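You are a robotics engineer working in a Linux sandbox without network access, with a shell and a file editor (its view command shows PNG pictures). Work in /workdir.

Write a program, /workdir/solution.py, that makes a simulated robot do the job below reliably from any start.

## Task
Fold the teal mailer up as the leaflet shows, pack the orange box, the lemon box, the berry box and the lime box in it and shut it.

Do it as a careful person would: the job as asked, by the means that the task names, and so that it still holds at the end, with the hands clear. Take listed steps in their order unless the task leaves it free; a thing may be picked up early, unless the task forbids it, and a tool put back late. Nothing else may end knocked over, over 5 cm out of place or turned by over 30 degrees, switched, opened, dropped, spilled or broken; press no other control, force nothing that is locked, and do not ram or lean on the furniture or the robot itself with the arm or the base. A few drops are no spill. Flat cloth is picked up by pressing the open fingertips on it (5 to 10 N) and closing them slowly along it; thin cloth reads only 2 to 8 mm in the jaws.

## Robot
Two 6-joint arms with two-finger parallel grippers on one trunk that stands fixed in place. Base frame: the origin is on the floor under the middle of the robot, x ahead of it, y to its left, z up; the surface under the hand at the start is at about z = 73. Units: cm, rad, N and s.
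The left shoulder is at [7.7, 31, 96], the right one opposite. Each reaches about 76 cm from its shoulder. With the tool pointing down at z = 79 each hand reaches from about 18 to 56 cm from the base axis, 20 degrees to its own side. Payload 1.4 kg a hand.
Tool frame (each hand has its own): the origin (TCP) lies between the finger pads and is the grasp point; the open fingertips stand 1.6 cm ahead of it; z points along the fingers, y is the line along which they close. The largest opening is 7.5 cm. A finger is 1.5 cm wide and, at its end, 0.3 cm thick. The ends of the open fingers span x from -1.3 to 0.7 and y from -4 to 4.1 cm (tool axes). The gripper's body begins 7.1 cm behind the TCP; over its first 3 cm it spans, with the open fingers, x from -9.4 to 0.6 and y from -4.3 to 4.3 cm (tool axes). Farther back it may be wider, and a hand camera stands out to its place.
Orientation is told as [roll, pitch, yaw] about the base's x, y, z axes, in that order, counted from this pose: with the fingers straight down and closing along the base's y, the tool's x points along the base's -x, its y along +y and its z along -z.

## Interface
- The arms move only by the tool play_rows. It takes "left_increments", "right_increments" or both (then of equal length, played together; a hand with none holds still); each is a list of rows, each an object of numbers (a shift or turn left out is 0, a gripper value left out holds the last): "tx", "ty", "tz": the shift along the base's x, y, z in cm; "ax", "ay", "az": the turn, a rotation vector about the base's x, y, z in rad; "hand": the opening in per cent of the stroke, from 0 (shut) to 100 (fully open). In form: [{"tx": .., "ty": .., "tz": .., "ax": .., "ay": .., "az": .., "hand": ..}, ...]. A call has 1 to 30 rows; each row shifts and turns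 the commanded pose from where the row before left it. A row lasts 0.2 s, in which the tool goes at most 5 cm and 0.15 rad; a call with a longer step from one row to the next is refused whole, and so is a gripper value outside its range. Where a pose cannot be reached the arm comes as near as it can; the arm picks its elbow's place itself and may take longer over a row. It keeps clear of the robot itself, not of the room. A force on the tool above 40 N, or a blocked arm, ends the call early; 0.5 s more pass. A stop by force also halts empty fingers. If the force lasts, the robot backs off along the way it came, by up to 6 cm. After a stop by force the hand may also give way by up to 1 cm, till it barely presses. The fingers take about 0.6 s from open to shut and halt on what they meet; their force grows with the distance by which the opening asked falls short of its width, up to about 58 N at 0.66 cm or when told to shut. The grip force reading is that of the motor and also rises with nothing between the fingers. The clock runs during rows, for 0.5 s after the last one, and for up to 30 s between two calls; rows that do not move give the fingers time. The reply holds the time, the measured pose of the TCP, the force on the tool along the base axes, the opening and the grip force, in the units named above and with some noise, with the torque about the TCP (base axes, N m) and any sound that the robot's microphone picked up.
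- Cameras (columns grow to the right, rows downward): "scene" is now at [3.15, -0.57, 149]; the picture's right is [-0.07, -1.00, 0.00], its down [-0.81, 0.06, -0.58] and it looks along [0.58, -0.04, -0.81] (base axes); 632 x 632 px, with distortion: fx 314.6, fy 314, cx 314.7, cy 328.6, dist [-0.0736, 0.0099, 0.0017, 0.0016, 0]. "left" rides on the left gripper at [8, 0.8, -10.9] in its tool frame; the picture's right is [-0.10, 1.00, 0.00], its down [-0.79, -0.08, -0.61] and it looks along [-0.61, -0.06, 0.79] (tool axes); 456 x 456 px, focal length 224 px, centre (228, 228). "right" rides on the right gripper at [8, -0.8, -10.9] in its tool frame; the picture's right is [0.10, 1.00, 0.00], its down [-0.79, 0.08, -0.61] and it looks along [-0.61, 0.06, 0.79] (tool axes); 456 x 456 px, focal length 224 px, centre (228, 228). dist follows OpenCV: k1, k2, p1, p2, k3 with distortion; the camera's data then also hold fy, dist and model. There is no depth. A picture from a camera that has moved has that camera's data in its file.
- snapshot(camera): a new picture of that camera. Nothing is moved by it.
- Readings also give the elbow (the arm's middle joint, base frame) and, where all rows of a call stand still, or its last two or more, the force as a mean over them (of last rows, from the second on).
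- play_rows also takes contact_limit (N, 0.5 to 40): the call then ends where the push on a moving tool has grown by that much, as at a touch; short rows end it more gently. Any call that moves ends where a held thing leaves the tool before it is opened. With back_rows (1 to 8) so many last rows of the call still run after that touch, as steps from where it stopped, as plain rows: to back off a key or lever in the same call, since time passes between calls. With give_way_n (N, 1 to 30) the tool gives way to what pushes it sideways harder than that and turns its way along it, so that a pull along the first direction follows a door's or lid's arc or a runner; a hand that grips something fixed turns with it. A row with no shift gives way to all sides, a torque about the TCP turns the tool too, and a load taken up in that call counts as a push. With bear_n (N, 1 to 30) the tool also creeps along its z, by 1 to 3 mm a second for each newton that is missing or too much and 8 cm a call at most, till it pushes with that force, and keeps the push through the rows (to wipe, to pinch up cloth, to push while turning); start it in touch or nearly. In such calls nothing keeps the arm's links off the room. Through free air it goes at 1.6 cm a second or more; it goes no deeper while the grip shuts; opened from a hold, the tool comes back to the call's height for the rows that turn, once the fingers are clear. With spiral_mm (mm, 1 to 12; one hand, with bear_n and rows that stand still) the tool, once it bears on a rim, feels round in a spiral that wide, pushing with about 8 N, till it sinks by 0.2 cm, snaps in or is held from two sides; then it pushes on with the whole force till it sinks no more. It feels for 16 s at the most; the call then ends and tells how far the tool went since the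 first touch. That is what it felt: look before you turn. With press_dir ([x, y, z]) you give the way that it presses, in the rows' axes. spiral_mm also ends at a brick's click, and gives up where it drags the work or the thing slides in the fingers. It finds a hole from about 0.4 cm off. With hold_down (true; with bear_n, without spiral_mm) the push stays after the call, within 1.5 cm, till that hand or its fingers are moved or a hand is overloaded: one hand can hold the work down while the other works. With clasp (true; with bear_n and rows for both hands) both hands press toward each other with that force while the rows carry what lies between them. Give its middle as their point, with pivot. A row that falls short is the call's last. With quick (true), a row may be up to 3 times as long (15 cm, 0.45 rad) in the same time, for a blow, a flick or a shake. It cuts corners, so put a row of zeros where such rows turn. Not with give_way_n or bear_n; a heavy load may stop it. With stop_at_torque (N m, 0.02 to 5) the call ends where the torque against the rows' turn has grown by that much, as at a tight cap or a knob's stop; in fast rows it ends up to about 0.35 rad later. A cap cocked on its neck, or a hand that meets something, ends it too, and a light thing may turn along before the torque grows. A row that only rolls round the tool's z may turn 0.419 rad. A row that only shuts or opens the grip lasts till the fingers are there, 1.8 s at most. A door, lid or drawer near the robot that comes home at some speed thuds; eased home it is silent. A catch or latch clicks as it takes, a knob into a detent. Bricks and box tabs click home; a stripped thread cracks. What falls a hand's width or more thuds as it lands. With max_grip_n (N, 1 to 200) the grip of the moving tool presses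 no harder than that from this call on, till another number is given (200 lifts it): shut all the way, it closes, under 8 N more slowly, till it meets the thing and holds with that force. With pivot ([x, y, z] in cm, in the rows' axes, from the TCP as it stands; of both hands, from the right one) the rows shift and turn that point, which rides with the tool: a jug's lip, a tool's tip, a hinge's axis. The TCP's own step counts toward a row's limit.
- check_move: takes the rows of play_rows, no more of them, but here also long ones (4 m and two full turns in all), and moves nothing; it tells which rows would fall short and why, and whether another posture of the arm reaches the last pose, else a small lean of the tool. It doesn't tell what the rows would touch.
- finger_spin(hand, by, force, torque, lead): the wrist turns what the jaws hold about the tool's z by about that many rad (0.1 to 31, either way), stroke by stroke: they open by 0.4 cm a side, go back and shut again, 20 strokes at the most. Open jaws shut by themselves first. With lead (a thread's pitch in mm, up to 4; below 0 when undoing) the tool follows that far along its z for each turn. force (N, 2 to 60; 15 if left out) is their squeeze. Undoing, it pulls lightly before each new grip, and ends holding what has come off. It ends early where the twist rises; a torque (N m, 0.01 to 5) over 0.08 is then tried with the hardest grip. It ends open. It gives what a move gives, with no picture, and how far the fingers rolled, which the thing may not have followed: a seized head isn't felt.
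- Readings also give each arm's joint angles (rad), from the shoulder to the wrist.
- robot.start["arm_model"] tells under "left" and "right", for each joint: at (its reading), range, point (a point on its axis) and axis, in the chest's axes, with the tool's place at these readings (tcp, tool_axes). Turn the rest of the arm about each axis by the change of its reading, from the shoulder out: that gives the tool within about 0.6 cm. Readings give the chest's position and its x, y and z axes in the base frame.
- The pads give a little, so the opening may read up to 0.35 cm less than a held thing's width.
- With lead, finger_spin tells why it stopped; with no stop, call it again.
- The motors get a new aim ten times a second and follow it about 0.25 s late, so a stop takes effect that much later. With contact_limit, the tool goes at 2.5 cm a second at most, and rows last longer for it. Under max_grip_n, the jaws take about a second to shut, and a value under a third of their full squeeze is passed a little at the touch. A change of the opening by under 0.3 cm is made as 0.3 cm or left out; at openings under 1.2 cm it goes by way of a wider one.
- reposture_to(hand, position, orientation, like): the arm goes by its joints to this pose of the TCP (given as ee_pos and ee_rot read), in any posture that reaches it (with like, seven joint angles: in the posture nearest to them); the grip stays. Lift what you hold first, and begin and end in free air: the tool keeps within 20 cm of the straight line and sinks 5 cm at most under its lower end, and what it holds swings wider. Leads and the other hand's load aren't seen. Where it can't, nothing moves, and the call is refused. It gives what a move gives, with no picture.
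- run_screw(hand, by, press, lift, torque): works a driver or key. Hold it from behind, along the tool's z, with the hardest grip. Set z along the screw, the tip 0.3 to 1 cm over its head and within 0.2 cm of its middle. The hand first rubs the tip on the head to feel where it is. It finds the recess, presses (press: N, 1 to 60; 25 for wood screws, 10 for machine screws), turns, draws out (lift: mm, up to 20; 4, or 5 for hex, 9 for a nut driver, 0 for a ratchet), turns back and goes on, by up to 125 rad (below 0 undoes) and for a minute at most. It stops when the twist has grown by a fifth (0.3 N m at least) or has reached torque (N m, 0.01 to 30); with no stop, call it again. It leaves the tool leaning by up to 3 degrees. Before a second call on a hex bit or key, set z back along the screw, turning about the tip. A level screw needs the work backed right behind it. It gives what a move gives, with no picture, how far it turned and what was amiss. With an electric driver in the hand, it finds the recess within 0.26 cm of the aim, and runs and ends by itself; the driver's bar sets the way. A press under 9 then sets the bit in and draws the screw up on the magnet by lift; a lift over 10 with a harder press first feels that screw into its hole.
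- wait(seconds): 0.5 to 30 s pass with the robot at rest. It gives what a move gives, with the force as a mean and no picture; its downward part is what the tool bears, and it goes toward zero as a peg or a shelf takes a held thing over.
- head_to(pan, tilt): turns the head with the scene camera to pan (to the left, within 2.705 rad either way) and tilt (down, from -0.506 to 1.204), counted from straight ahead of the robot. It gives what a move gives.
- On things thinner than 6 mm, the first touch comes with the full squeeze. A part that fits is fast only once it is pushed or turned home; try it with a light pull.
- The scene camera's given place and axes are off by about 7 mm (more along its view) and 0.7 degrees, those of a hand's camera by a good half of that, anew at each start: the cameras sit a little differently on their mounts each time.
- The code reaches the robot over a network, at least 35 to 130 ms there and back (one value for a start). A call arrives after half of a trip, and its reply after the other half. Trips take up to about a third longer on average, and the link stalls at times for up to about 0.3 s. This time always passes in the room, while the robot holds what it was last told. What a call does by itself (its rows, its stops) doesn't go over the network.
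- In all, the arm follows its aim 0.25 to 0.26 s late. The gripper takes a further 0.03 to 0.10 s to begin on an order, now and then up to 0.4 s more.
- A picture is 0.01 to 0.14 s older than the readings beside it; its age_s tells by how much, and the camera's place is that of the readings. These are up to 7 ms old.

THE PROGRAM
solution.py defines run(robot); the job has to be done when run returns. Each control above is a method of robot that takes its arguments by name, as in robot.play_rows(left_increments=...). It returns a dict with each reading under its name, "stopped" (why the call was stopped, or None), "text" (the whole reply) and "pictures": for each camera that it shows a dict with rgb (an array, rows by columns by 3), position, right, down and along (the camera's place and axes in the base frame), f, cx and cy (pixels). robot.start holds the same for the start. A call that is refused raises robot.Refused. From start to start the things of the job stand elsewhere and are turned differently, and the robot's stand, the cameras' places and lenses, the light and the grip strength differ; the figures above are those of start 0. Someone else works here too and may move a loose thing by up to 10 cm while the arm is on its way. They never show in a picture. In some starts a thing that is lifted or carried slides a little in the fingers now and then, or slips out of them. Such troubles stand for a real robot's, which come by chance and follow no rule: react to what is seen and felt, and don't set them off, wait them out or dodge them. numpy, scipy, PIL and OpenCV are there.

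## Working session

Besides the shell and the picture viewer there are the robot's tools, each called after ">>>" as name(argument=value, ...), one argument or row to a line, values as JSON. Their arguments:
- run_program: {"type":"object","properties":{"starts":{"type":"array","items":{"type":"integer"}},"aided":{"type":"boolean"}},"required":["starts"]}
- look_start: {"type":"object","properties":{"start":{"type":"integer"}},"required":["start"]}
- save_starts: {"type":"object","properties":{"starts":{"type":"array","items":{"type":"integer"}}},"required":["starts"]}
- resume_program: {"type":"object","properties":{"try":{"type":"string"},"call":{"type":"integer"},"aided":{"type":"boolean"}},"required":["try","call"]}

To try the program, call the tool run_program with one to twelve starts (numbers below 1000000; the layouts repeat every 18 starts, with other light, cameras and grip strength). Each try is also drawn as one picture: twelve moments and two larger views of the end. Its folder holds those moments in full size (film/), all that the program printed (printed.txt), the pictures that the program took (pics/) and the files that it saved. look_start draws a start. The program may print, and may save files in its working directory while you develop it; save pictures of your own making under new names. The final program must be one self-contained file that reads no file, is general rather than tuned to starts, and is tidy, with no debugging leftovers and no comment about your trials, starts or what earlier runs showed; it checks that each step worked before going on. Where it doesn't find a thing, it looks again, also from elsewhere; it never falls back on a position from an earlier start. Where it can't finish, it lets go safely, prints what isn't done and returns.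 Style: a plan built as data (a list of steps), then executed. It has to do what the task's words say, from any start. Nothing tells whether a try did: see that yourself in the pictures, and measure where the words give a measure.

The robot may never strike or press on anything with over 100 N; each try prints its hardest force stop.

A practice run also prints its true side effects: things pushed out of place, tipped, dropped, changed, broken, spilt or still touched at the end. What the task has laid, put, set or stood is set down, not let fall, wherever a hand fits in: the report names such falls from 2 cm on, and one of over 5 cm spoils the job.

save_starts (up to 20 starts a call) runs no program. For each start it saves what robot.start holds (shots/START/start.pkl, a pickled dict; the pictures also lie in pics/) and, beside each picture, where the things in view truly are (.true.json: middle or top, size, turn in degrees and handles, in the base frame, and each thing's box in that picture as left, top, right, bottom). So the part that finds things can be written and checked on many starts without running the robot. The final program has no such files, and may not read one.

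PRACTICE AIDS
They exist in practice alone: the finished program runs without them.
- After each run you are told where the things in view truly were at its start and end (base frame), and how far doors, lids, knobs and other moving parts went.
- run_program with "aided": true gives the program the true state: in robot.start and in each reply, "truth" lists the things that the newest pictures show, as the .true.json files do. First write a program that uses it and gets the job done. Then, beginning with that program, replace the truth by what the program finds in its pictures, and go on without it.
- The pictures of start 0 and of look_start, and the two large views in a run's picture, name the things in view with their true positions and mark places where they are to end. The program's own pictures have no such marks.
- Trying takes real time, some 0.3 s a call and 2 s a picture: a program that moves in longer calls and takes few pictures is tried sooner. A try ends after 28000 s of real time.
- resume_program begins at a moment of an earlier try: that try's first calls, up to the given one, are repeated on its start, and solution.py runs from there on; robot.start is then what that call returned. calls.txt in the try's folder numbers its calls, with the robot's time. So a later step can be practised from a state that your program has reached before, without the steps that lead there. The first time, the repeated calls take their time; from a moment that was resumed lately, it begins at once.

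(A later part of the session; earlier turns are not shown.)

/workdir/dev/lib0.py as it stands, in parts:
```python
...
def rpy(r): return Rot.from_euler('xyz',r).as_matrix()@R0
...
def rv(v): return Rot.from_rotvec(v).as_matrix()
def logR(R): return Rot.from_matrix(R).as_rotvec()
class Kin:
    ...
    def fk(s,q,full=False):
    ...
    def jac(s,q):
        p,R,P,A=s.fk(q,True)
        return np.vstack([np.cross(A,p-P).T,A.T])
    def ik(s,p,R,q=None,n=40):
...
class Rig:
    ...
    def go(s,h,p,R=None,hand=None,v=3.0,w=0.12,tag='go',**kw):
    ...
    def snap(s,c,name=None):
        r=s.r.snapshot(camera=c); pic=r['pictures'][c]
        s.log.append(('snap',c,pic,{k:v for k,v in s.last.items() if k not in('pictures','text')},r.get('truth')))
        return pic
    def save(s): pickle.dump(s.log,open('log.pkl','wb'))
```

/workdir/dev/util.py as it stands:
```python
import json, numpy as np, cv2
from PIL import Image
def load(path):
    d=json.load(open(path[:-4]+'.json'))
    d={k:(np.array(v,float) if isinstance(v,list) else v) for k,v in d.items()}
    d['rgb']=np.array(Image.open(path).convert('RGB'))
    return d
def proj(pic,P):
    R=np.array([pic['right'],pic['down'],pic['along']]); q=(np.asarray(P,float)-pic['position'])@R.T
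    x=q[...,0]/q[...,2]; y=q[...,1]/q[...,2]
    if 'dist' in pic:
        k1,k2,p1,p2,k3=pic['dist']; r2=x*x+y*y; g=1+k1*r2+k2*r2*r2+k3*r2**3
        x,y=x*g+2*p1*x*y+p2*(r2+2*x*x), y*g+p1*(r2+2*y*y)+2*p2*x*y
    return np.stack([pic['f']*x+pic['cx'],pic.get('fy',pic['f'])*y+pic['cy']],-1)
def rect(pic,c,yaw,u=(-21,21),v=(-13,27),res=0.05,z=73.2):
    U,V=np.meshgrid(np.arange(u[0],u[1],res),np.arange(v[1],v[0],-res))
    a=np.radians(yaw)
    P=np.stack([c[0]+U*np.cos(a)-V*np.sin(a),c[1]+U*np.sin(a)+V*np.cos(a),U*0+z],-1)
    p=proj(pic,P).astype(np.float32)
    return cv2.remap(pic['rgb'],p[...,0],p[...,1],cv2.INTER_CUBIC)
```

View /workdir/pics/a.png

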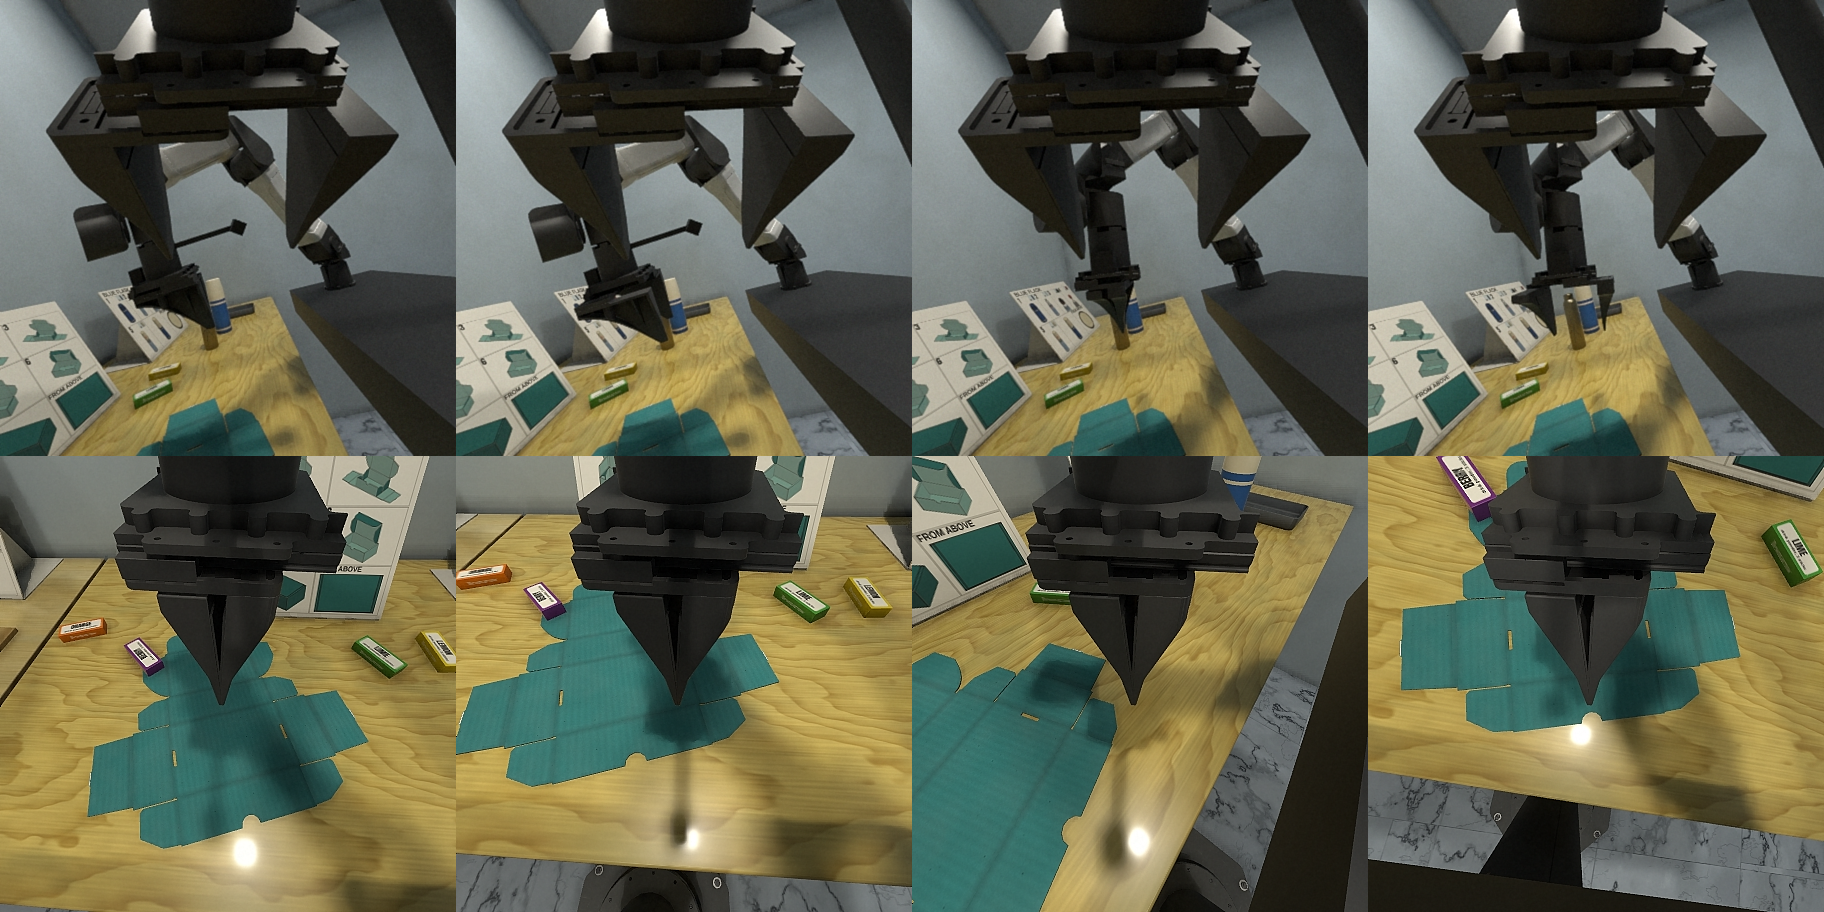

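```bash
cd /workdir && cat > dev/fit0.py <<'EOF'
import sys; sys.path.insert(0,'dev')
from util import *
from lib0 import *
from scipy.optimize import least_squares
from scipy.ndimage import map_coordinates
half=[(1.0,-9.9),(8.05,-9.9),(8.05,-9.7),(10.2,-9.6),(12.5,-8.0),(12.5,-5.0),(12.5,-4.9),(13.3,-4.9),(13.8,-4.6),(18.55,-4.3),(18.55,4.3),(13.8,4.6),(13.3,4.9),(12.5,4.9),(12.5,5.0),(12.5,8.0),(10.2,9.6),(8.05,9.7),(7.5,10.0),(9.0,10.9),(10.4,12.5),(11.45,14.6),(11.45,17.6),(7.5,19.0),(7.0,19.5),(7.0,22.0),(6.4,23.3),(5.0,23.9)]
def outline(half):
    h=np.array(half); return np.vstack([h,h[::-1]*[-1,1]])
def samples(poly,step=0.4):
    P=[];N=[];I=[]
    for i,(a,b) in enumerate(zip(poly,np.roll(poly,-1,0))):
        L=np.linalg.norm(b-a)
        if L<0.9 or i==len(poly)-1: continue
        n=int(L/step)
        for t in (np.arange(n)+.5)/n:
            if min(t,1-t)*L<0.25: continue
            P.append(a+t*(b-a)); N.append([(b-a)[1]/L,-(b-a)[0]/L]); I.append(i)
    return np.array(P),np.array(N),np.array(I)
def world(P,c,yaw,z=73.12):
    a=np.radians(yaw); R=np.array([[np.cos(a),-np.sin(a)],[np.sin(a),np.cos(a)]])
    return np.c_[P@R.T+c,np.full(len(P),z)]
def moved(pic,x):
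    q=dict(pic); R=rv(x[3:6])
    q['position']=pic['position']+x[:3]
    for k in('right','down','along'): q[k]=R@pic[k]
    return q
def feat(pic):
    im=cv2.GaussianBlur(pic['rgb'].astype(np.float32),(0,0),0.6)+4
    return (im[...,2]-im[...,0])/(im[...,2]+im[...,0])
def fitcam(pic,c,yaw,half=half):
    F=feat(pic); P,N,I=samples(outline(half)); W=world(P,c,yaw); W2=world(P+0.05*N,c,yaw)
    T=world(P+0.05*np.c_[-N[:,1],N[:,0]],c,yaw)
    x=np.zeros(6)
    for rng in (25,15,8,4,3,3):
        q=moved(pic,x); p=proj(q,W); t=proj(q,T)-p; n=np.c_[t[:,1],-t[:,0]]; n/=np.linalg.norm(n,axis=1)[:,None]
        n*=np.sign(((proj(q,W2)-p)*n).sum(1))[:,None]
        s=np.arange(-rng-3,rng+3.01,0.5); Q=p[:,None]+s[None,:,None]*n[:,None]
        v=map_coordinates(F,[Q[...,1],Q[...,0]],order=1,cval=0)
        ok=(v[:,:-10]>0.2)&(v[:,10:]<-0.15)&(v[:,4:-6]>0.05)&(v[:,5:-5]<=0.05)
        d=np.where(ok,np.abs(s[5:-5]),1e3); j=d.argmin(1); good=(d.min(1)<1e3)&((W-q['position'])@q['along']>2)
        k=np.arange(len(p)); off=s[4:-6][j]+0.5*(v[k,j+4]-0.05)/(v[k,j+4]-v[k,j+5]+1e-9)
        tgt=p+off[:,None]*n
        f=lambda x:np.r_[((proj(moved(pic,x),W[good])-tgt[good])*n[good]).sum(1),x[:3]/1.0,x[3:]/0.07]
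        r=least_squares(f,x,loss='cauchy',f_scale=max(0.5,rng/6)); x=r.x
    return x,good.sum(),np.median(np.abs(r.fun[:-6]))
if __name__=='__main__':
    L=pickle.load(open('runs/004_start0/log.pkl','rb'))
    S=[l for l in L if l[0]=='snap']
    acc=0;wt=0
    for l in S[:17]:
        pic=l[2]; x,n,e=fitcam(pic,(37.1,-0.8),-73)
        h=l[1]
        if h!='scene':
            R=rpy(l[3][h+'_ee_rot']); p=np.array(l[3][h+'_ee_pos'])+R@[0,0,1.6]
            tip=pic['position']+x[:3]+rv(x[3:])@(p-pic['position'])
            print(h,n,'%.2f'%e,'dcam',np.round(x[:3],2),'drot',np.round(np.degrees(x[3:]),1),'tool',np.round(np.degrees(R.T@x[3:]),1),'dtip',np.round(tip-p,2),np.round(l[3][h+'_joint angles'],1))
            q=moved(pic,x); im=rect(q,(37.1,-0.8),-73,u=(-20,20),v=(-11,25),res=0.025,z=73.12).astype(np.float32)
            hand=cv2.dilate(((feat(pic)>-0.12)&(feat(pic)<0.15)).astype(np.uint8),np.ones((1,1)))
            hand=cv2.dilate(cv2.erode(hand,np.ones((5,5))),np.ones((13,13)))
            m=rect(dict(q,rgb=(1-hand).astype(np.float32)),(37.1,-0.8),-73,u=(-20,20),v=(-11,25),res=0.025,z=73.12)
            m=(m>0.99)*1.0
            U,V=np.meshgrid(np.arange(-20,20,0.025),np.arange(25,-11,-0.025))
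            D=np.linalg.norm(world(np.c_[U.ravel(),V.ravel()],(37.1,-0.8),-73)-q['position'],axis=1).reshape(U.shape)
            m=m*(25/D)**12
            acc=acc+im*m[...,None]; wt=wt+m
        else: print(h,n,e,np.round(x[:3],2),np.round(np.degrees(x[3:]),2))
    im=(acc/(wt[...,None]+1e-12)); im=np.clip(im*1.3,0,255).astype(np.uint8)[:,760:].copy()
    for g in range(0,21):
        cv2.line(im,(40+g*40,0),(40+g*40,1440),(255,255,255) if g%5==0 else (0,0,0),1) if g%5==0 else None
    for g in range(-10,26,5): cv2.line(im,(0,(25-g)*40),(900,(25-g)*40),(255,255,255),1)
    o=outline(half); cv2.polylines(im,[np.round(np.c_[40+o[:,0]*40,(25-o[:,1])*40]).astype(np.int32)],True,(255,0,0),1)
    Image.fromarray(im).save('pics/a.png')
EOF
python3 dev/fit0.py
```

```text
scene 219 0.1658959556847203 [-1.6  -0.14  1.03] [ 0.26 -0.55 -0.47]
right 187 0.26 dcam [-0.14 -0.72  0.39] drot [ 0.5  2.4 -2.6] tool [-0.5  2.4  2.6] dtip [-0.64 -0.96  0.07] [0.7 0.7 0.  1.1 1.3 1.6 0.7]
right 155 0.21 dcam [-0.36 -0.51  0.42] drot [ 0.5  2.5 -2.6] tool [-0.5  2.5  2.6] dtip [-0.89 -0.74  0.09] [0.7 0.4 0.  1.8 0.9 1.6 0.7]
right 124 0.12 dcam [-0.33 -0.74  0.17] drot [ 1.5  2.8 -2. ] tool [-1.   2.8  2.3] dtip [-0.86 -0.8  -0.3 ] [0.5 0.6 0.  1.5 0.8 1.7 0.5]
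right 105 0.15 dcam [ 0.14 -0.25  0.79] drot [ 1.3  2.9 -2.2] tool [1.8 2.7 2.2] dtip [-0.76 -0.15  0.42] [0.5 0.2 0.  2.2 0.8 1.6 1.5]
right 166 0.17 dcam [ 0.17 -1.39 -0.12] drot [ 0.3  2.7 -2.8] tool [-2.6  0.7  2.8] dtip [-0.05 -1.42 -0.17] [ 0.8  0.8  0.   1.2  1.1  1.6 -0.4]
right 134 0.13 dcam [ 0.14 -1.16 -0.05] drot [-0.   2.9 -2.5] tool [-2.4  0.5  2.9] dtip [-0.01 -1.16 -0.05] [ 0.7  1.2  0.   0.5  1.5  1.3 -0.4]
right 154 0.28 dcam [ 0.46 -0.55  0.42] drot [-0.5  2.1 -3.6] tool [-1.2  2.6  3.1] dtip [-0.14 -0.78  0.36] [0.8 1.  0.  1.  1.5 1.4 0.6]
right 170 0.22 dcam [-0.21 -0.9   0.34] drot [ 0.7  3.1 -1.7] tool [-0.9  2.2  2.8] dtip [-0.65 -0.98  0.01] [0.6 0.6 0.  1.7 0.6 1.2 0.5]
left 184 0.33 dcam [-0.33 -0.19 -0.36] drot [-1.1 -1.3  1.5] tool [ 1.1 -1.3 -1.5] dtip [-0.03 -0.21 -0.16] [0.7 0.7 0.  1.1 1.3 1.6 0.7]
left 174 0.26 dcam [-0.38 -0.37 -0.36] drot [-0.7 -1.3  1.4] tool [ 0.7 -1.3 -1.4] dtip [-0.07 -0.34 -0.16] [0.7 0.5 0.  1.8 0.9 1.6 0.7]
left 103 0.23 dcam [-0.31 -0.16 -0.36] drot [-1.4 -1.4  1.2] tool [ 1.2 -1.5 -1.5] dtip [-0.03 -0.2  -0.07] [0.5 0.6 0.  1.5 0.9 1.7 0.5]
left 103 0.15 dcam [-0.19 -0.11 -0.04] drot [-0.8 -1.4  1.2] tool [ 1.6 -0.1 -1.3] dtip [-0.01 -0.17  0.01] [0.5 0.2 0.  2.2 0.8 1.6 1.5]
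left 141 0.17 dcam [-0.14 -0.08 -0.42] drot [-1.2 -0.8  1.6] tool [-0.3 -1.5 -1.6] dtip [ 0.26 -0.28 -0.21] [ 0.8  0.8  0.   1.2  1.1  1.6 -0.4]
left 100 0.10 dcam [ 0.01 -0.16 -0.2 ] drot [-1.4 -1.3  1.2] tool [-0.5 -2.1 -0.6] dtip [ 0.47 -0.44  0.04] [ 0.7  1.2  0.   0.5  1.5  1.3 -0.4]
left 142 0.28 dcam [-0.26 -0.25 -0.83] drot [-0.4 -1.7  1.5] tool [ 0.9 -1.5 -1.5] dtip [ 0.15 -0.3  -0.77] [0.8 1.  0.  1.  1.5 1.4 0.6]
left 147 0.14 dcam [-0.17 -0.3  -0.23] drot [-0.6 -0.6  1.2] tool [ 0.6 -1.1 -0.8] dtip [ 0.07 -0.25 -0.08] [0.6 0.6 0.  1.7 0.6 1.2 0.5]
```

View /workdir/pics/a.png

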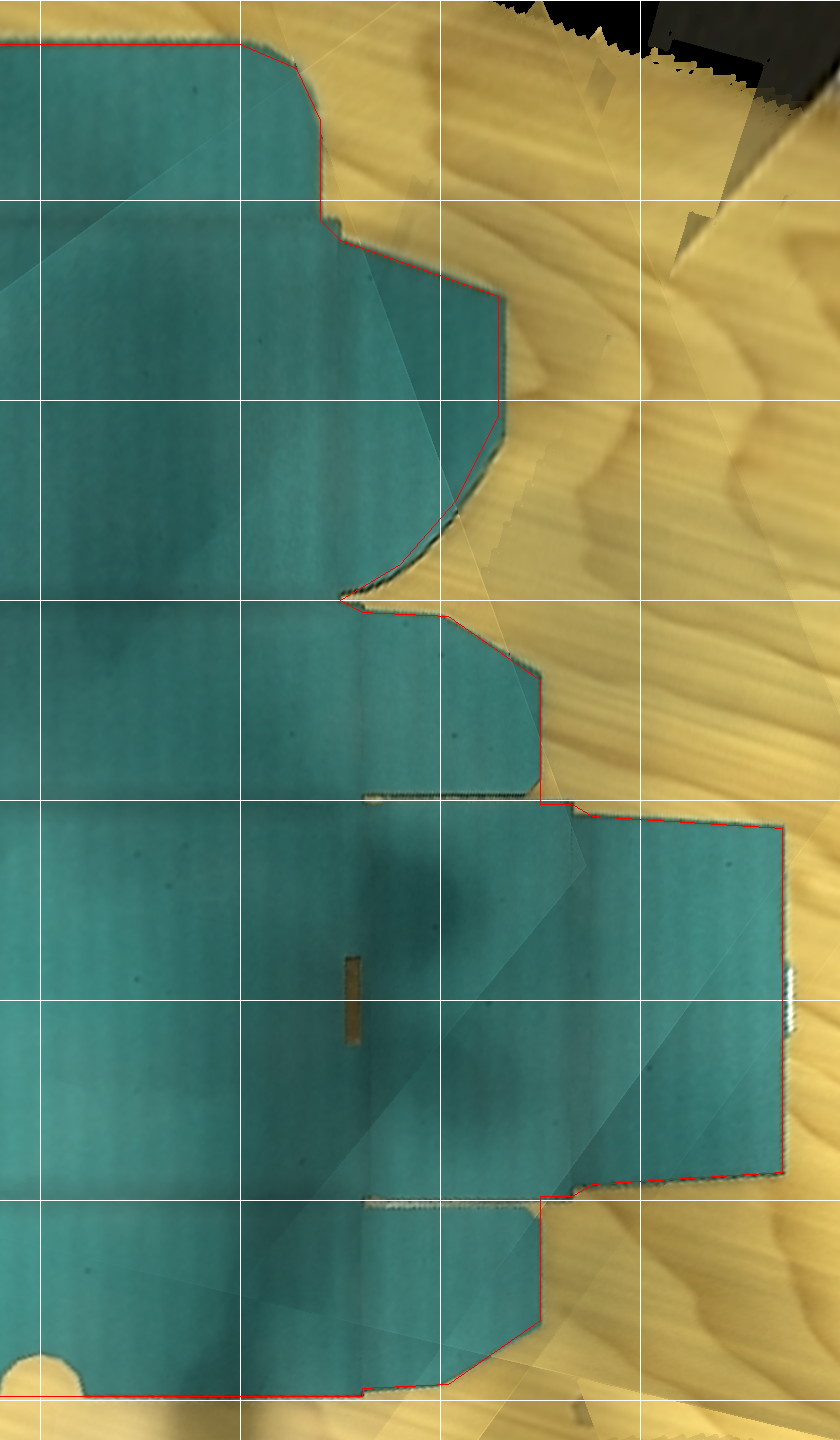

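```bash
cd /workdir && cat > dev/cal0.py <<'EOF'
from fit0 import *
import fit0
half=[(1.1,-9.9),(8.05,-9.9),(8.05,-9.72),(10.2,-9.6),(12.5,-8.05),(12.5,-5.4),(12.5,-4.9),(13.3,-4.9),(13.8,-4.62),(18.58,-4.32),(18.58,4.32),(13.8,4.62),(13.3,4.9),(12.5,4.9),(12.5,5.4),(12.5,8.05),(10.2,9.6),(8.05,9.72),(7.5,10.0),(8.7,10.5),(9.7,11.3),(10.7,12.5),(11.58,14.1),(11.58,17.6),(7.5,19.0),(7.0,19.5),(7.0,22.0),(6.45,23.4),(5.0,23.95)]
L=pickle.load(open('runs/004_start0/log.pkl','rb'))
st=pickle.load(open('shots/0/start.pkl','rb'))
S=[l for l in L if l[0]=='snap'][1:17]
for h in('right','left'):
    K=Kin(st,h); D=[]
    for l in S:
        if l[1]!=h: continue
        pic=l[2]; x,n,e=fitcam(pic,(37.1,-0.8),-73,half); q=moved(pic,x)
        R=rpy(l[3][h+'_ee_rot']); p=np.array(l[3][h+'_ee_pos']); j=np.array(l[3][h+'_joint angles'])[[0,1,3,4,5,6]]
        pf,Rf=K.fk(j)
        C0=np.array([pic['right'],pic['down'],pic['along']]).T; C1=np.array([q['right'],q['down'],q['along']]).T
        print(h,'fk err',np.round(pf-p,2),np.round(np.degrees(logR(Rf@R.T)),2),'mount',np.round(R.T@(pic['position']-p),2),np.round(logR(R.T@C0),3),e.round(2))
        D.append((j,p,R,pic['position'],C0,q['position'],C1))
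    def res(x):
        out=[]
        for j,p,R,c0,C0,c1,C1 in D:
            pa,Ra=K.fk(j); pb,Rb=K.fk(j+x[:6]); dR=Rb@Ra.T
            Rt=dR@R; pt=p+pb-pa
            c=pt+Rt@(R.T@(c0-p)+x[6:9]); C=Rt@rv(x[9:12])@R.T@C0
            # error as seen at the fingertip
            tip=c+C@C0.T@(p-c0); tip1=c1+C1@C0.T@(p-c0)
            out+=list((tip+x[12:15]-tip1)/0.1)+list(logR(C@C1.T)/0.005)
        return np.r_[out,x[:6]/0.04,x[6:9]/0.3,x[9:12]/0.007,x[12:15]/0.1]
    r=least_squares(res,np.zeros(15))
    print(np.round(np.degrees(r.x[:6]),2),np.round(r.x[6:9],2),np.round(np.degrees(r.x[9:12]),2),r.x[12:].round(2))
    print(np.round(r.fun[:-15].reshape(-1,6)*[.1,.1,.1,.286,.286,.286],2))
EOF
cd /workdir && PYTHONPATH=dev python3 dev/cal0.py
```

```text
Traceback (most recent call last):
  File "/workdir/dev/cal0.py", line 1, in <module>
    from fit0 import *
  File "/workdir/dev/fit0.py", line 2, in <module>
    from util import *
  File "/workdir/dev/util.py", line 1, in <module>
    import json, numpy as np, cv2
ModuleNotFoundError: No module named 'cv2'
```

```bash
cd /workdir && echo $PYTHONPATH; python3 dev/cal0.py
```

```text
right fk err [-0.02  0.03  0.05] [ 0.01 -0.03  0.18] mount [  7.93  -0.72 -10.96] [-0.536 -0.484  1.414] 0.2
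right fk err [0.02 0.01 0.02] [ 0.1  -0.09  0.05] mount [  7.91  -0.77 -10.91] [-0.537 -0.485  1.415] 0.17
right fk err [ 0.03 -0.    0.06] [-0.05 -0.09  0.07] mount [  7.86  -0.75 -11.02] [-0.536 -0.486  1.413] 0.11
right fk err [0.05 0.   0.04] [ 0.07 -0.11 -0.05] mount [  7.96  -0.67 -10.96] [-0.534 -0.484  1.418] 0.1
right fk err [-0.02 -0.01  0.  ] [-0.06  0.02  0.06] mount [  7.94  -0.87 -10.97] [-0.533 -0.485  1.415] 0.11
right fk err [-0.   -0.03  0.02] [ 0.03 -0.05 -0.02] mount [  7.98  -0.87 -10.97] [-0.534 -0.486  1.416] 0.11
right fk err [-0.03  0.01 -0.01] [0.03 0.07 0.03] mount [  7.94  -0.78 -11.03] [-0.534 -0.484  1.415] 0.22
right fk err [ 0.02 -0.01 -0.05] [ 0.04 -0.02  0.11] mount [  7.97  -0.83 -10.92] [-0.535 -0.483  1.415] 0.16
[-1.35  0.39  0.34  0.93 -1.93  1.04] [ 0.44 -0.31 -0.25] [-0.1   0.06  0.14] [ 0.07 -0.05 -0.02]
[[ 0.13  0.08 -0.08 -0.09  0.19  0.09]
 [ 0.08 -0.01 -0.02  0.12 -0.08 -0.03]
 [ 0.07 -0.15  0.   -0.23 -0.24 -0.17]
 [-0.09  0.01  0.02  0.15  0.04 -0.2 ]
 [-0.13  0.14 -0.   -0.19 -0.01  0.18]
 [ 0.02 -0.08 -0.   -0.02  0.05 -0.1 ]
 [-0.18  0.1   0.14  0.23  0.25  0.33]
 [ 0.01 -0.02 -0.03  0.06 -0.25 -0.33]]
left fk err [-0.    0.01  0.  ] [-0.1  -0.01  0.03] mount [  8.09   0.87 -10.94] [-0.496 -0.55   1.602] 0.27
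left fk err [-0.01  0.01 -0.05] [0.03 0.06 0.03] mount [  8.04   0.87 -10.94] [-0.498 -0.548  1.601] 0.23
left fk err [-0.03  0.02 -0.02] [0.09 0.12 0.01] mount [  8.02   0.84 -10.95] [-0.498 -0.547  1.602] 0.16
left fk err [ 0.01 -0.03  0.02] [ 0.01 -0.18  0.02] mount [  8.     0.88 -10.98] [-0.495 -0.549  1.601] 0.15
left fk err [ 0.03 -0.04  0.02] [-0.07 -0.14  0.08] mount [  8.1    0.77 -10.98] [-0.5   -0.547  1.601] 0.15
left fk err [ 0.05 -0.    0.01] [-0.13 -0.06  0.03] mount [  7.97   0.77 -11.1 ] [-0.509 -0.553  1.605] 0.1
left fk err [ 0.03 -0.01  0.02] [-0.04 -0.03  0.02] mount [  8.11   0.85 -10.95] [-0.496 -0.546  1.602] 0.3
left fk err [ 0.04  0.03 -0.03] [-0.03 -0.04 -0.  ] mount [  8.11   0.92 -10.96] [-0.497 -0.548  1.602] 0.14
[ 0.22 -0.63  1.46 -2.51 -0.19  1.49] [ 0.07  0.18 -0.09] [-0.13 -0.2  -0.12] [-0.11  0.05 -0.01]
[[ 0.18 -0.16 -0.02 -0.03  0.1  -0.1 ]
 [ 0.06  0.12 -0.05 -0.22 -0.16  0.06]
 [ 0.12 -0.1   0.01  0.31  0.01  0.19]
 [-0.04  0.01 -0.19 -0.15  0.07 -0.06]
 [ 0.   -0.1   0.08 -0.13 -0.17 -0.25]
 [-0.09  0.11 -0.23  0.27  0.3   0.28]
 [-0.05 -0.06  0.38  0.08  0.12 -0.27]
 [-0.08  0.13  0.04 -0.26 -0.15  0.12]]
```

```bash
cd /workdir && cat > dev/e2.py <<'EOF'
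def look_at(cam,target,up,h):
    z=np.array(target,float)-cam; z/=np.linalg.norm(z)
    x=np.array(up,float); x-=z*(x@z); x/=np.linalg.norm(x)
    R=np.c_[x,np.cross(z,x),z]@rv([0,0.25,0])
    return np.array(cam)-R@[8,0.8 if h=='left' else -0.8,-10.9],R
def run(robot):
    g=Rig(robot); rng=np.random.default_rng(0)
    K={h:Kin(robot.start,h) for h in('left','right')}
    g.go('left',[25,35,100],rpy([0,0,0]),hand=0)
    h='right'
    g.go(h,[34,-8,86],rpy([0,0,0]),hand=0)
    for i in range(40):
        while 1:
            p=np.array([33,-8,86])+rng.uniform(-1,1,3)*[7,7,4]; R=rpy(rng.uniform(-1,1,3)*[.3,.25,.6]+[0,0,.4])
            q,e=K[h].ik(p,R)
            if e<0.05 and q[2]>0.6 and abs(q[3])<1.4: break
        g.go(h,p,R,tag='rnd')
        if i%4==0: g.snap(h)
    # press on the table
    g.go(h,[28,-24,78],rpy([0,0,0.3]))
    for z in (76,75,74.5,74,73.5,73,72.5,72,73,74,75,76,80):
        g.go(h,[28,-24,z],tag='press')
    g.go(h,[30,-10,90],rpy([0,0,0]))
    for yaw,hand in((0,0),(1.57,0),(1.57,100)):
        g.go('right',[33,-4,88],rpy([0,0,yaw]),hand=hand)
        p,R=look_at(np.array([33,17,88.]),[34,-4,91],[0,0,-1],'left')
        print(p,K['left'].ik(p,R))
        g.go('left',p,R,hand=100)
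        g.snap('left'); g.snap('right')
    g.save()
EOF
cat dev/lib0.py dev/e2.py > solution.py; python3 - <<'EOF'
import sys; sys.path.insert(0,'dev')
exec(open('solution.py').read())
st=pickle.load(open('shots/0/start.pkl','rb')); K=Kin(st,'left')
for cam in ([33,17,88.],[33,14,88.],[28,14,88.]):
  for up in ([0,0,-1],[-1,0,0],[1,0,0]):
    p,R=look_at(np.array(cam),[34,-4,91],up,'left'); q,e=K.ik(p,R); print(cam,up,p.round(1),q.round(2),round(e,2))
EOF
```

```text
[33, 17, 88.0] [0, 0, -1] [32.8  5.3 94.8] [ 0.32  0.08  2.6  -0.82  0.39 -0.27] 0.01
[33, 17, 88.0] [-1, 0, 0] [38.6  4.9 90.5] [ 0.24  1.22  1.86 -1.54  0.07  2.06] 12.78
[33, 17, 88.0] [1, 0, 0] [28.5  4.3 89. ] [ 0.03  1.81  3.05 -1.54  0.31 -2.05] 42.68
[33, 14, 88.0] [0, 0, -1] [32.8  2.4 95. ] [ 0.41  0.14  2.59 -0.96  0.48 -0.17] 0.01
[33, 14, 88.0] [-1, 0, 0] [38.7  2.1 90.8] [ 0.3   1.22  1.83 -1.54  0.15  2.06] 12.11
[33, 14, 88.0] [1, 0, 0] [28.6  1.2 89.3] [ 0.82  1.33  3.05 -1.54  1.15 -1.45] 44.63
[28, 14, 88.0] [0, 0, -1] [30.9  2.7 95. ] [ 0.54 -0.03  2.8  -1.07  0.87 -0.08] 0.0
[28, 14, 88.0] [-1, 0, 0] [36.7  3.9 90.5] [ 0.27  1.04  2.27 -1.54  0.37  2.  ] 14.59
[28, 14, 88.0] [1, 0, 0] [27.1  0.6 89.4] [ 1.13  1.15  3.05 -1.54  1.71 -1.5 ] 36.76
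```

```bash
cd /workdir && sed -i 's/\[33,-4,88\]/[33,-9,87]/; s/np.array(\[33,17,88.\]),\[34,-4,91\]/np.array([33,15,86.]),[34,-9,93]/' dev/e2.py && cat dev/lib0.py dev/e2.py > solution.py
```

```text
(no output)
```

>>> run_program(
  starts=[0],
)

```text
start 0: the program ran to its end; ended at 99 s after 79 calls; force stops 0; side effects: none; picture: runs/005_start0/film.png
truly, at the start (base frame, cm): teal mailer middle [37.1, -0.8, 73.1], turned -73.0 degrees; orange box middle [58.7, 29.6, 73.9], turned -70.0 degrees; teal mailer inside top [37.4, -0.7, 73.2], turned -73.0 degrees; lemon box middle [55.3, -36.3, 73.9], turned -177.0 degrees; berry box middle [52.1, 15.4, 74.1], turned 45.0 degrees; lime box middle [53.8, -25.6, 73.9], turned -147.0 degrees; teal mailer right front ear middle [33.1, -12.6, 73.1], turned to -0.0 degrees (shut 90.0, open 0.0); teal mailer right inner wall middle [41.8, -16.3, 73.1], turned to -0.0 degrees (shut 90.0, open 0.0); teal mailer right wall top middle [41.1, -13.7, 73.1], turned to -0.0 degrees (shut 90.0, open 0.0); teal mailer right outer wall middle [40.2, -11.1, 73.1], turned to -0.0 degrees (shut 90.0, open 0.0); teal mailer right back ear middle [47.0, -8.3, 73.1], turned to 0.0 degrees (shut 90.0, open 0.0); teal mailer front wall middle [30.0, -2.9, 73.1], turned to -0.0 degrees (shut 90.0, open 0.0); teal mailer back wall middle [44.1, 1.4, 73.1], turned to -0.0 degrees (shut 90.0, open 0.0); mill crank middle [44.0, 50.3, 76.1], turned -90.0 degrees; teal mailer right lid wing middle [54.0, -5.3, 73.1], turned to 0.0 degrees (shut 90.0, open 0.0); ring burr middle [38.5, 58.5, 74.3], turned -120.0 degrees
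truly, at the end (base frame, cm): teal mailer middle [37.1, -0.8, 73.1], turned -73.0 degrees; orange box middle [58.7, 29.6, 73.9], turned -70.0 degrees; teal mailer inside top [37.4, -0.7, 73.2], turned -73.0 degrees; berry box middle [52.1, 15.4, 74.1], turned 45.0 degrees; teal mailer right front ear middle [33.1, -12.6, 73.1], turned to -0.0 degrees (shut 90.0, open 0.0); teal mailer front wall middle [30.0, -2.9, 73.1], turned to -0.0 degrees (shut 90.0, open 0.0); teal mailer right outer wall middle [40.2, -11.1, 73.1], turned to -0.0 degrees (shut 90.0, open 0.0); teal mailer right wall top middle [41.1, -13.7, 73.1], turned to -0.0 degrees (shut 90.0, open 0.0); teal mailer right inner wall middle [41.8, -16.3, 73.1], turned to -0.0 degrees (shut 90.0, open 0.0); teal mailer right back ear middle [47.0, -8.3, 73.1], turned to 0.0 degrees (shut 90.0, open 0.0); teal mailer back wall middle [44.1, 1.4, 73.1], turned to -0.0 degrees (shut 90.0, open 0.0); teal mailer left front ear middle [27.2, 6.8, 73.1], turned to -0.0 degrees (shut 90.0, open 0.0); teal mailer left outer wall middle [33.9, 9.5, 73.1], turned to 0.0 degrees (shut 90.0, open 0.0); teal mailer left wall top middle [33.1, 12.2, 73.1], turned to 0.0 degrees (shut 90.0, open 0.0); teal mailer left inner wall middle [32.3, 14.7, 73.1], turned to 0.0 degrees (shut 90.0, open 0.0); teal mailer left back ear middle [41.0, 11.0, 73.1], turned to 0.0 degrees (shut 90.0, open 0.0)
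truly, parts that move: teal mailer right front ear turns from 90 (shut) to 0 (open) degrees: -0 at the start, -0 to -0 on the way, -0 at the end; teal mailer right inner wall turns from 90 (shut) to 0 (open) degrees: -0 at the start, -0 to -0 on the way, -0 at the end; teal mailer right wall top turns from 90 (shut) to 0 (open) degrees: -0 at the start, -0 to -0 on the way, -0 at the end; teal mailer right outer wall turns from 90 (shut) to 0 (open) degrees: -0 at the start, -0 to -0 on the way, -0 at the end; teal mailer right back ear turns from 90 (shut) to 0 (open) degrees: 0 at the start, 0 to 0 on the way, 0 at the end; teal mailer front wall turns from 90 (shut) to 0 (open) degrees: -0 at the start, -0 to -0 on the way, -0 at the end; teal mailer back wall turns from 90 (shut) to 0 (open) degrees: -0 at the start, -0 to -0 on the way, -0 at the end; teal mailer right lid wing turns from 90 (shut) to 0 (open) degrees: 0 at the start, 0 to 0 on the way, 0 at the end
ght t76.9 cmd [ 28.  -24.   74.5] err [0.17 0.11 0.5 ] rot [ 0.1 -0.2 -0.2] F [0.8, -0.3, 0.6] open 0.0  
press right t77.7 cmd [ 28. -24.  74.] err [0.14 0.11 0.54] rot [ 0.1 -0.2 -0.3] F [0.5, 0.7, 4.7] open 0.0  
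press right t78.5 cmd [ 28.  -24.   73.5] err [0.14 0.1  1.  ] rot [ 0.2 -0.2 -0.3] F [-1.6, -0.1, 7.5] open 0.0  
press right t79.3 cmd [ 28. -24.  73.] err [0.15 0.1  1.45] rot [ 0.2 -0.2 -0.3] F [-1.6, -0.5, 14.7] open 0.0  
press right t80.2 cmd [ 28.  -24.   72.5] err [0.15 0.1  1.91] rot [ 0.1  0.  -0.3] F [-0.5, -0.4, 20.2] open 0.0  
press right t81.0 cmd [ 28. -24.  72.] err [0.14 0.09 2.38] rot [ 0.   0.3 -0.3] F [-1.8, 0.2, 24.3] open 0.0  
press right t81.8 cmd [ 28. -24.  73.] err [0.17 0.12 1.46] rot [ 0.   0.3 -0.3] F [0.5, -0.1, 16.2] open 0.0  
press right t82.6 cmd [ 28. -24.  74.] err [0.17 0.09 0.55] rot [ 0.   0.3 -0.3] F [2.7, 1.0, 5.3] open 0.0  
press right t83.4 cmd [ 28. -24.  75.] err [ 0.13  0.14 -0.04] rot [ 0.   0.3 -0.2] F [2.3, 0.4, -1.7] open 0.0  
press right t84.2 cmd [ 28. -24.  76.] err [-0.14  0.05 -0.09] rot [-0.   0.5 -0.2] F [0.8, 0.4, -2.7] open 0.0  
press right t85.2 cmd [ 28. -24.  80.] err [-0.45 -0.1  -0.22] rot [-0.1  1.  -0.2] F [-0.3, 0.7, -1.0] open 0.0  
go right t87.0 cmd [ 30. -10.  90.] err [-0.11 -0.15  0.11] rot [ 0.5 -0.1  0. ] F [1.3, 0.6, 0.5] open 0.0  
go right t88.1 cmd [33. -9. 87.] err [-0.49 -0.09  0.44] rot [ 0.2  0.3 -0.2] F [-2.6, -0.1, 0.0] open 0.0  
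[32.64303573  4.35048314 94.36124197] (array([ 0.33055953,  0.33418509,  2.66642053, -1.5217812 ,  0.37369841,
        0.08534713]), np.float64(0.0020060912925605016))
go left t92.4 cmd [32.64  4.35 94.36] err [0.04 0.22 0.09] rot [0.  0.2 0.7] F [-1.1, -0.2, 2.1] open 7.5  
go right t96.0 cmd [33. -9. 87.] err [-0.08 -0.13 -0.14] rot [-0.6  0.8 -0.7] F [2.5, 2.0, 1.7] open 0.0  
[32.64303573  4.35048314 94.36124197] (array([ 0.33055953,  0.33418509,  2.66642053, -1.5217812 ,  0.37369841,
        0.08534713]), np.float64(0.0020060912925605016))
go left t96.9 cmd [32.64  4.35 94.36] err [0.05 0.2  0.1 ] rot [0.  0.1 0.6] F [-0.7, -0.1, 1.4] open 7.5  
go right t98.3 cmd [33. -9. 87.] err [-0.12 -0.13 -0.14] rot [-0.7  0.8 -0.6] F [0.8, 0.9, -0.9] open 7.46  
[32.64303573  4.35048314 94.36124197] (array([ 0.33055953,  0.33418509,  2.66642053, -1.5217812 ,  0.37369841,
        0.08534713]), np.float64(0.0020060912925605016))
go left t99.1 cmd [32.64  4.35 94.36] err [0.05 0.19 0.11] rot [0.  0.1 0.6] F [-1.5, -0.1, 1.5] open 7.5
```

```bash
cd /workdir && R=$(ls -d runs/* | tail -1); grep press $R/printed.txt | cut -c1-120; cat > dev/an2.py <<EOF
from fit0 import *
L=pickle.load(open('$R/log.pkl','rb'))
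st=pickle.load(open('shots/0/start.pkl','rb')); K=Kin(st,'right')
E=[];T=[];D=[];prev=None
for l in L:
    if l[0] in('rnd','press'):
        j=np.array(l[4]['right_joint angles'])[[0,1,3,4,5,6]]; q,e=K.ik(l[2],l[3],j)
        J=K.jac(j); tau=J[:3].T@np.array(l[4]['right_contact_force'])/100+J[3:].T@np.array(l[4]['right_wrist_torque'])
        if prev is not None: E.append(j-q);T.append(tau);D.append(q-prev)
        if l[0]=='press': print(np.round(j-q,3),np.round(tau,2))
        prev=q
E,T,D=map(np.array,(E,T,D))
for i in range(6):
    m=np.abs(D[:39,i])>0.04
    A=np.c_[np.sign(D[:39][m,i]),np.ones(m.sum())]; c=np.linalg.lstsq(A,E[:39][m,i],rcond=None)[0]
    print(i,'dead,bias',c.round(4),'res',(E[:39][m,i]-A@c).std().round(4),'kp',np.polyfit(E[:,i],T[:,i],1).round(2))
S=[l for l in L if l[0]=='snap'][-6:]
W=Image.new('RGB',(600*3,600))
for i,l in enumerate(S[::2]):
    pic=l[2]; R=rpy(l[3]['right_ee_rot']); p=np.array(l[3]['right_ee_pos'])
    a=0 if i==0 else 1
    U,V=np.meshgrid(np.arange(-12,12,0.04),np.arange(-20,4,0.04))
    P=p+U[...,None]*R[:,a]+V[...,None]*R[:,2]
    m=proj(pic,P).astype(np.float32); im=cv2.remap(pic['rgb'],m[...,0],m[...,1],cv2.INTER_CUBIC)
    im=(255*(im/255.)**0.6).astype(np.uint8)
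    for g in range(0,600,50): im[g,::4]=(255,0,0); im[::4,g]=(255,0,0)
    W.paste(Image.fromarray(im),(i*600,0))
W.save('pics/a.png')
EOF
python3 dev/an2.py
```

```text
press right t75.3 cmd [ 28. -24.  76.] err [0.21 0.11 0.5 ] rot [ 0.1 -0.3 -0.2] F [-0.6, 0.7, 0.7] open 0.0  
press right t76.1 cmd [ 28. -24.  75.] err [0.15 0.09 0.46] rot [ 0.1 -0.3 -0.2] F [-0.4, 0.2, 1.5] open 0.0  
press right t76.9 cmd [ 28.  -24.   74.5] err [0.17 0.11 0.5 ] rot [ 0.1 -0.2 -0.2] F [0.8, -0.3, 0.6] open 0.0  
press right t77.7 cmd [ 28. -24.  74.] err [0.14 0.11 0.54] rot [ 0.1 -0.2 -0.3] F [0.5, 0.7, 4.7] open 0.0  
press right t78.5 cmd [ 28.  -24.   73.5] err [0.14 0.1  1.  ] rot [ 0.2 -0.2 -0.3] F [-1.6, -0.1, 7.5] open 0.0  
press right t79.3 cmd [ 28. -24.  73.] err [0.15 0.1  1.45] rot [ 0.2 -0.2 -0.3] F [-1.6, -0.5, 14.7] open 0.0  
press right t80.2 cmd [ 28.  -24.   72.5] err [0.15 0.1  1.91] rot [ 0.1  0.  -0.3] F [-0.5, -0.4, 20.2] open 0.0  
press right t81.0 cmd [ 28. -24.  72.] err [0.14 0.09 2.38] rot [ 0.   0.3 -0.3] F [-1.8, 0.2, 24.3] open 0.0  
press right t81.8 cmd [ 28. -24.  73.] err [0.17 0.12 1.46] rot [ 0.   0.3 -0.3] F [0.5, -0.1, 16.2] open 0.0  
press right t82.6 cmd [ 28. -24.  74.] err [0.17 0.09 0.55] rot [ 0.   0.3 -0.3] F [2.7, 1.0, 5.3] open 0.0  
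press right t83.4 cmd [ 28. -24.  75.] err [ 0.13  0.14 -0.04] rot [ 0.   0.3 -0.2] F [2.3, 0.4, -1.7] open 0.0  
press right t84.2 cmd [ 28. -24.  76.] err [-0.14  0.05 -0.09] rot [-0.   0.5 -0.2] F [0.8, 0.4, -2.7] open 0.0  
press right t85.2 cmd [ 28. -24.  80.] err [-0.45 -0.1  -0.22] rot [-0.1  1.  -0.2] F [-0.3, 0.7, -1.0] open 0.0  
[ 0.001 -0.016 -0.009  0.019  0.     0.005] [ 0.15 -0.02  0.14  0.17 -0.14  0.08]
[ 0.001 -0.015 -0.006  0.017  0.     0.005] [ 0.06 -0.23  0.02  0.16 -0.01  0.02]
[ 0.001 -0.016 -0.006  0.019  0.     0.005] [-0.17 -0.26 -0.36 -0.13  0.12  0.03]
[ 0.001 -0.017 -0.006  0.021  0.     0.005] [ 0.09 -1.14 -0.75  0.03 -0.11  0.05]
[ 0.001 -0.036 -0.008  0.039 -0.002  0.005] [ 0.01 -1.34 -0.1   0.6  -0.01  0.09]
[ 0.001 -0.054 -0.009  0.058 -0.002  0.005] [-0.02 -2.83 -0.72  0.93  0.04  0.01]
[ 0.001 -0.07  -0.012  0.082 -0.002  0.005] [-0.07 -4.22 -1.72  0.91  0.04  0.  ]
[ 0.001 -0.083 -0.019  0.107 -0.002  0.005] [ 0.11 -4.9  -1.62  1.34 -0.08  0.07]
[ 0.001 -0.047 -0.018  0.07  -0.002  0.004] [-0.05 -3.6  -1.8   0.52  0.06 -0.01]
[ 0.001 -0.012 -0.017  0.033 -0.002  0.004] [ 0.02 -1.74 -1.8  -0.46 -0.03  0.05]
[ 0.003  0.009 -0.013  0.007 -0.002  0.004] [-0.03 -0.12 -0.86 -0.62  0.09 -0.03]
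[ 0.003  0.005 -0.001  0.005 -0.002  0.004] [ 0.01  0.37 -0.12 -0.34 -0.03  0.04]
[-0.     0.009  0.006  0.003 -0.002  0.002] [ 0.17  0.17  0.12 -0.07 -0.12  0.03]
0 dead,bias [-0.004   0.0009] res 0.0024 kp [ 3.   -0.01]
1 dead,bias [-0.0144 -0.005 ] res 0.0036 kp [31.57 -0.06]
2 dead,bias [-0.0125  0.0027] res 0.0051 kp [74.57 -0.15]
3 dead,bias [-0.0092  0.0027] res 0.0056 kp [2.1  0.05]
4 dead,bias [-0.007  -0.0008] res 0.0027 kp [2.34 0.01]
5 dead,bias [-0.0066  0.0035] res 0.0022 kp [ 4.58 -0.  ]
```

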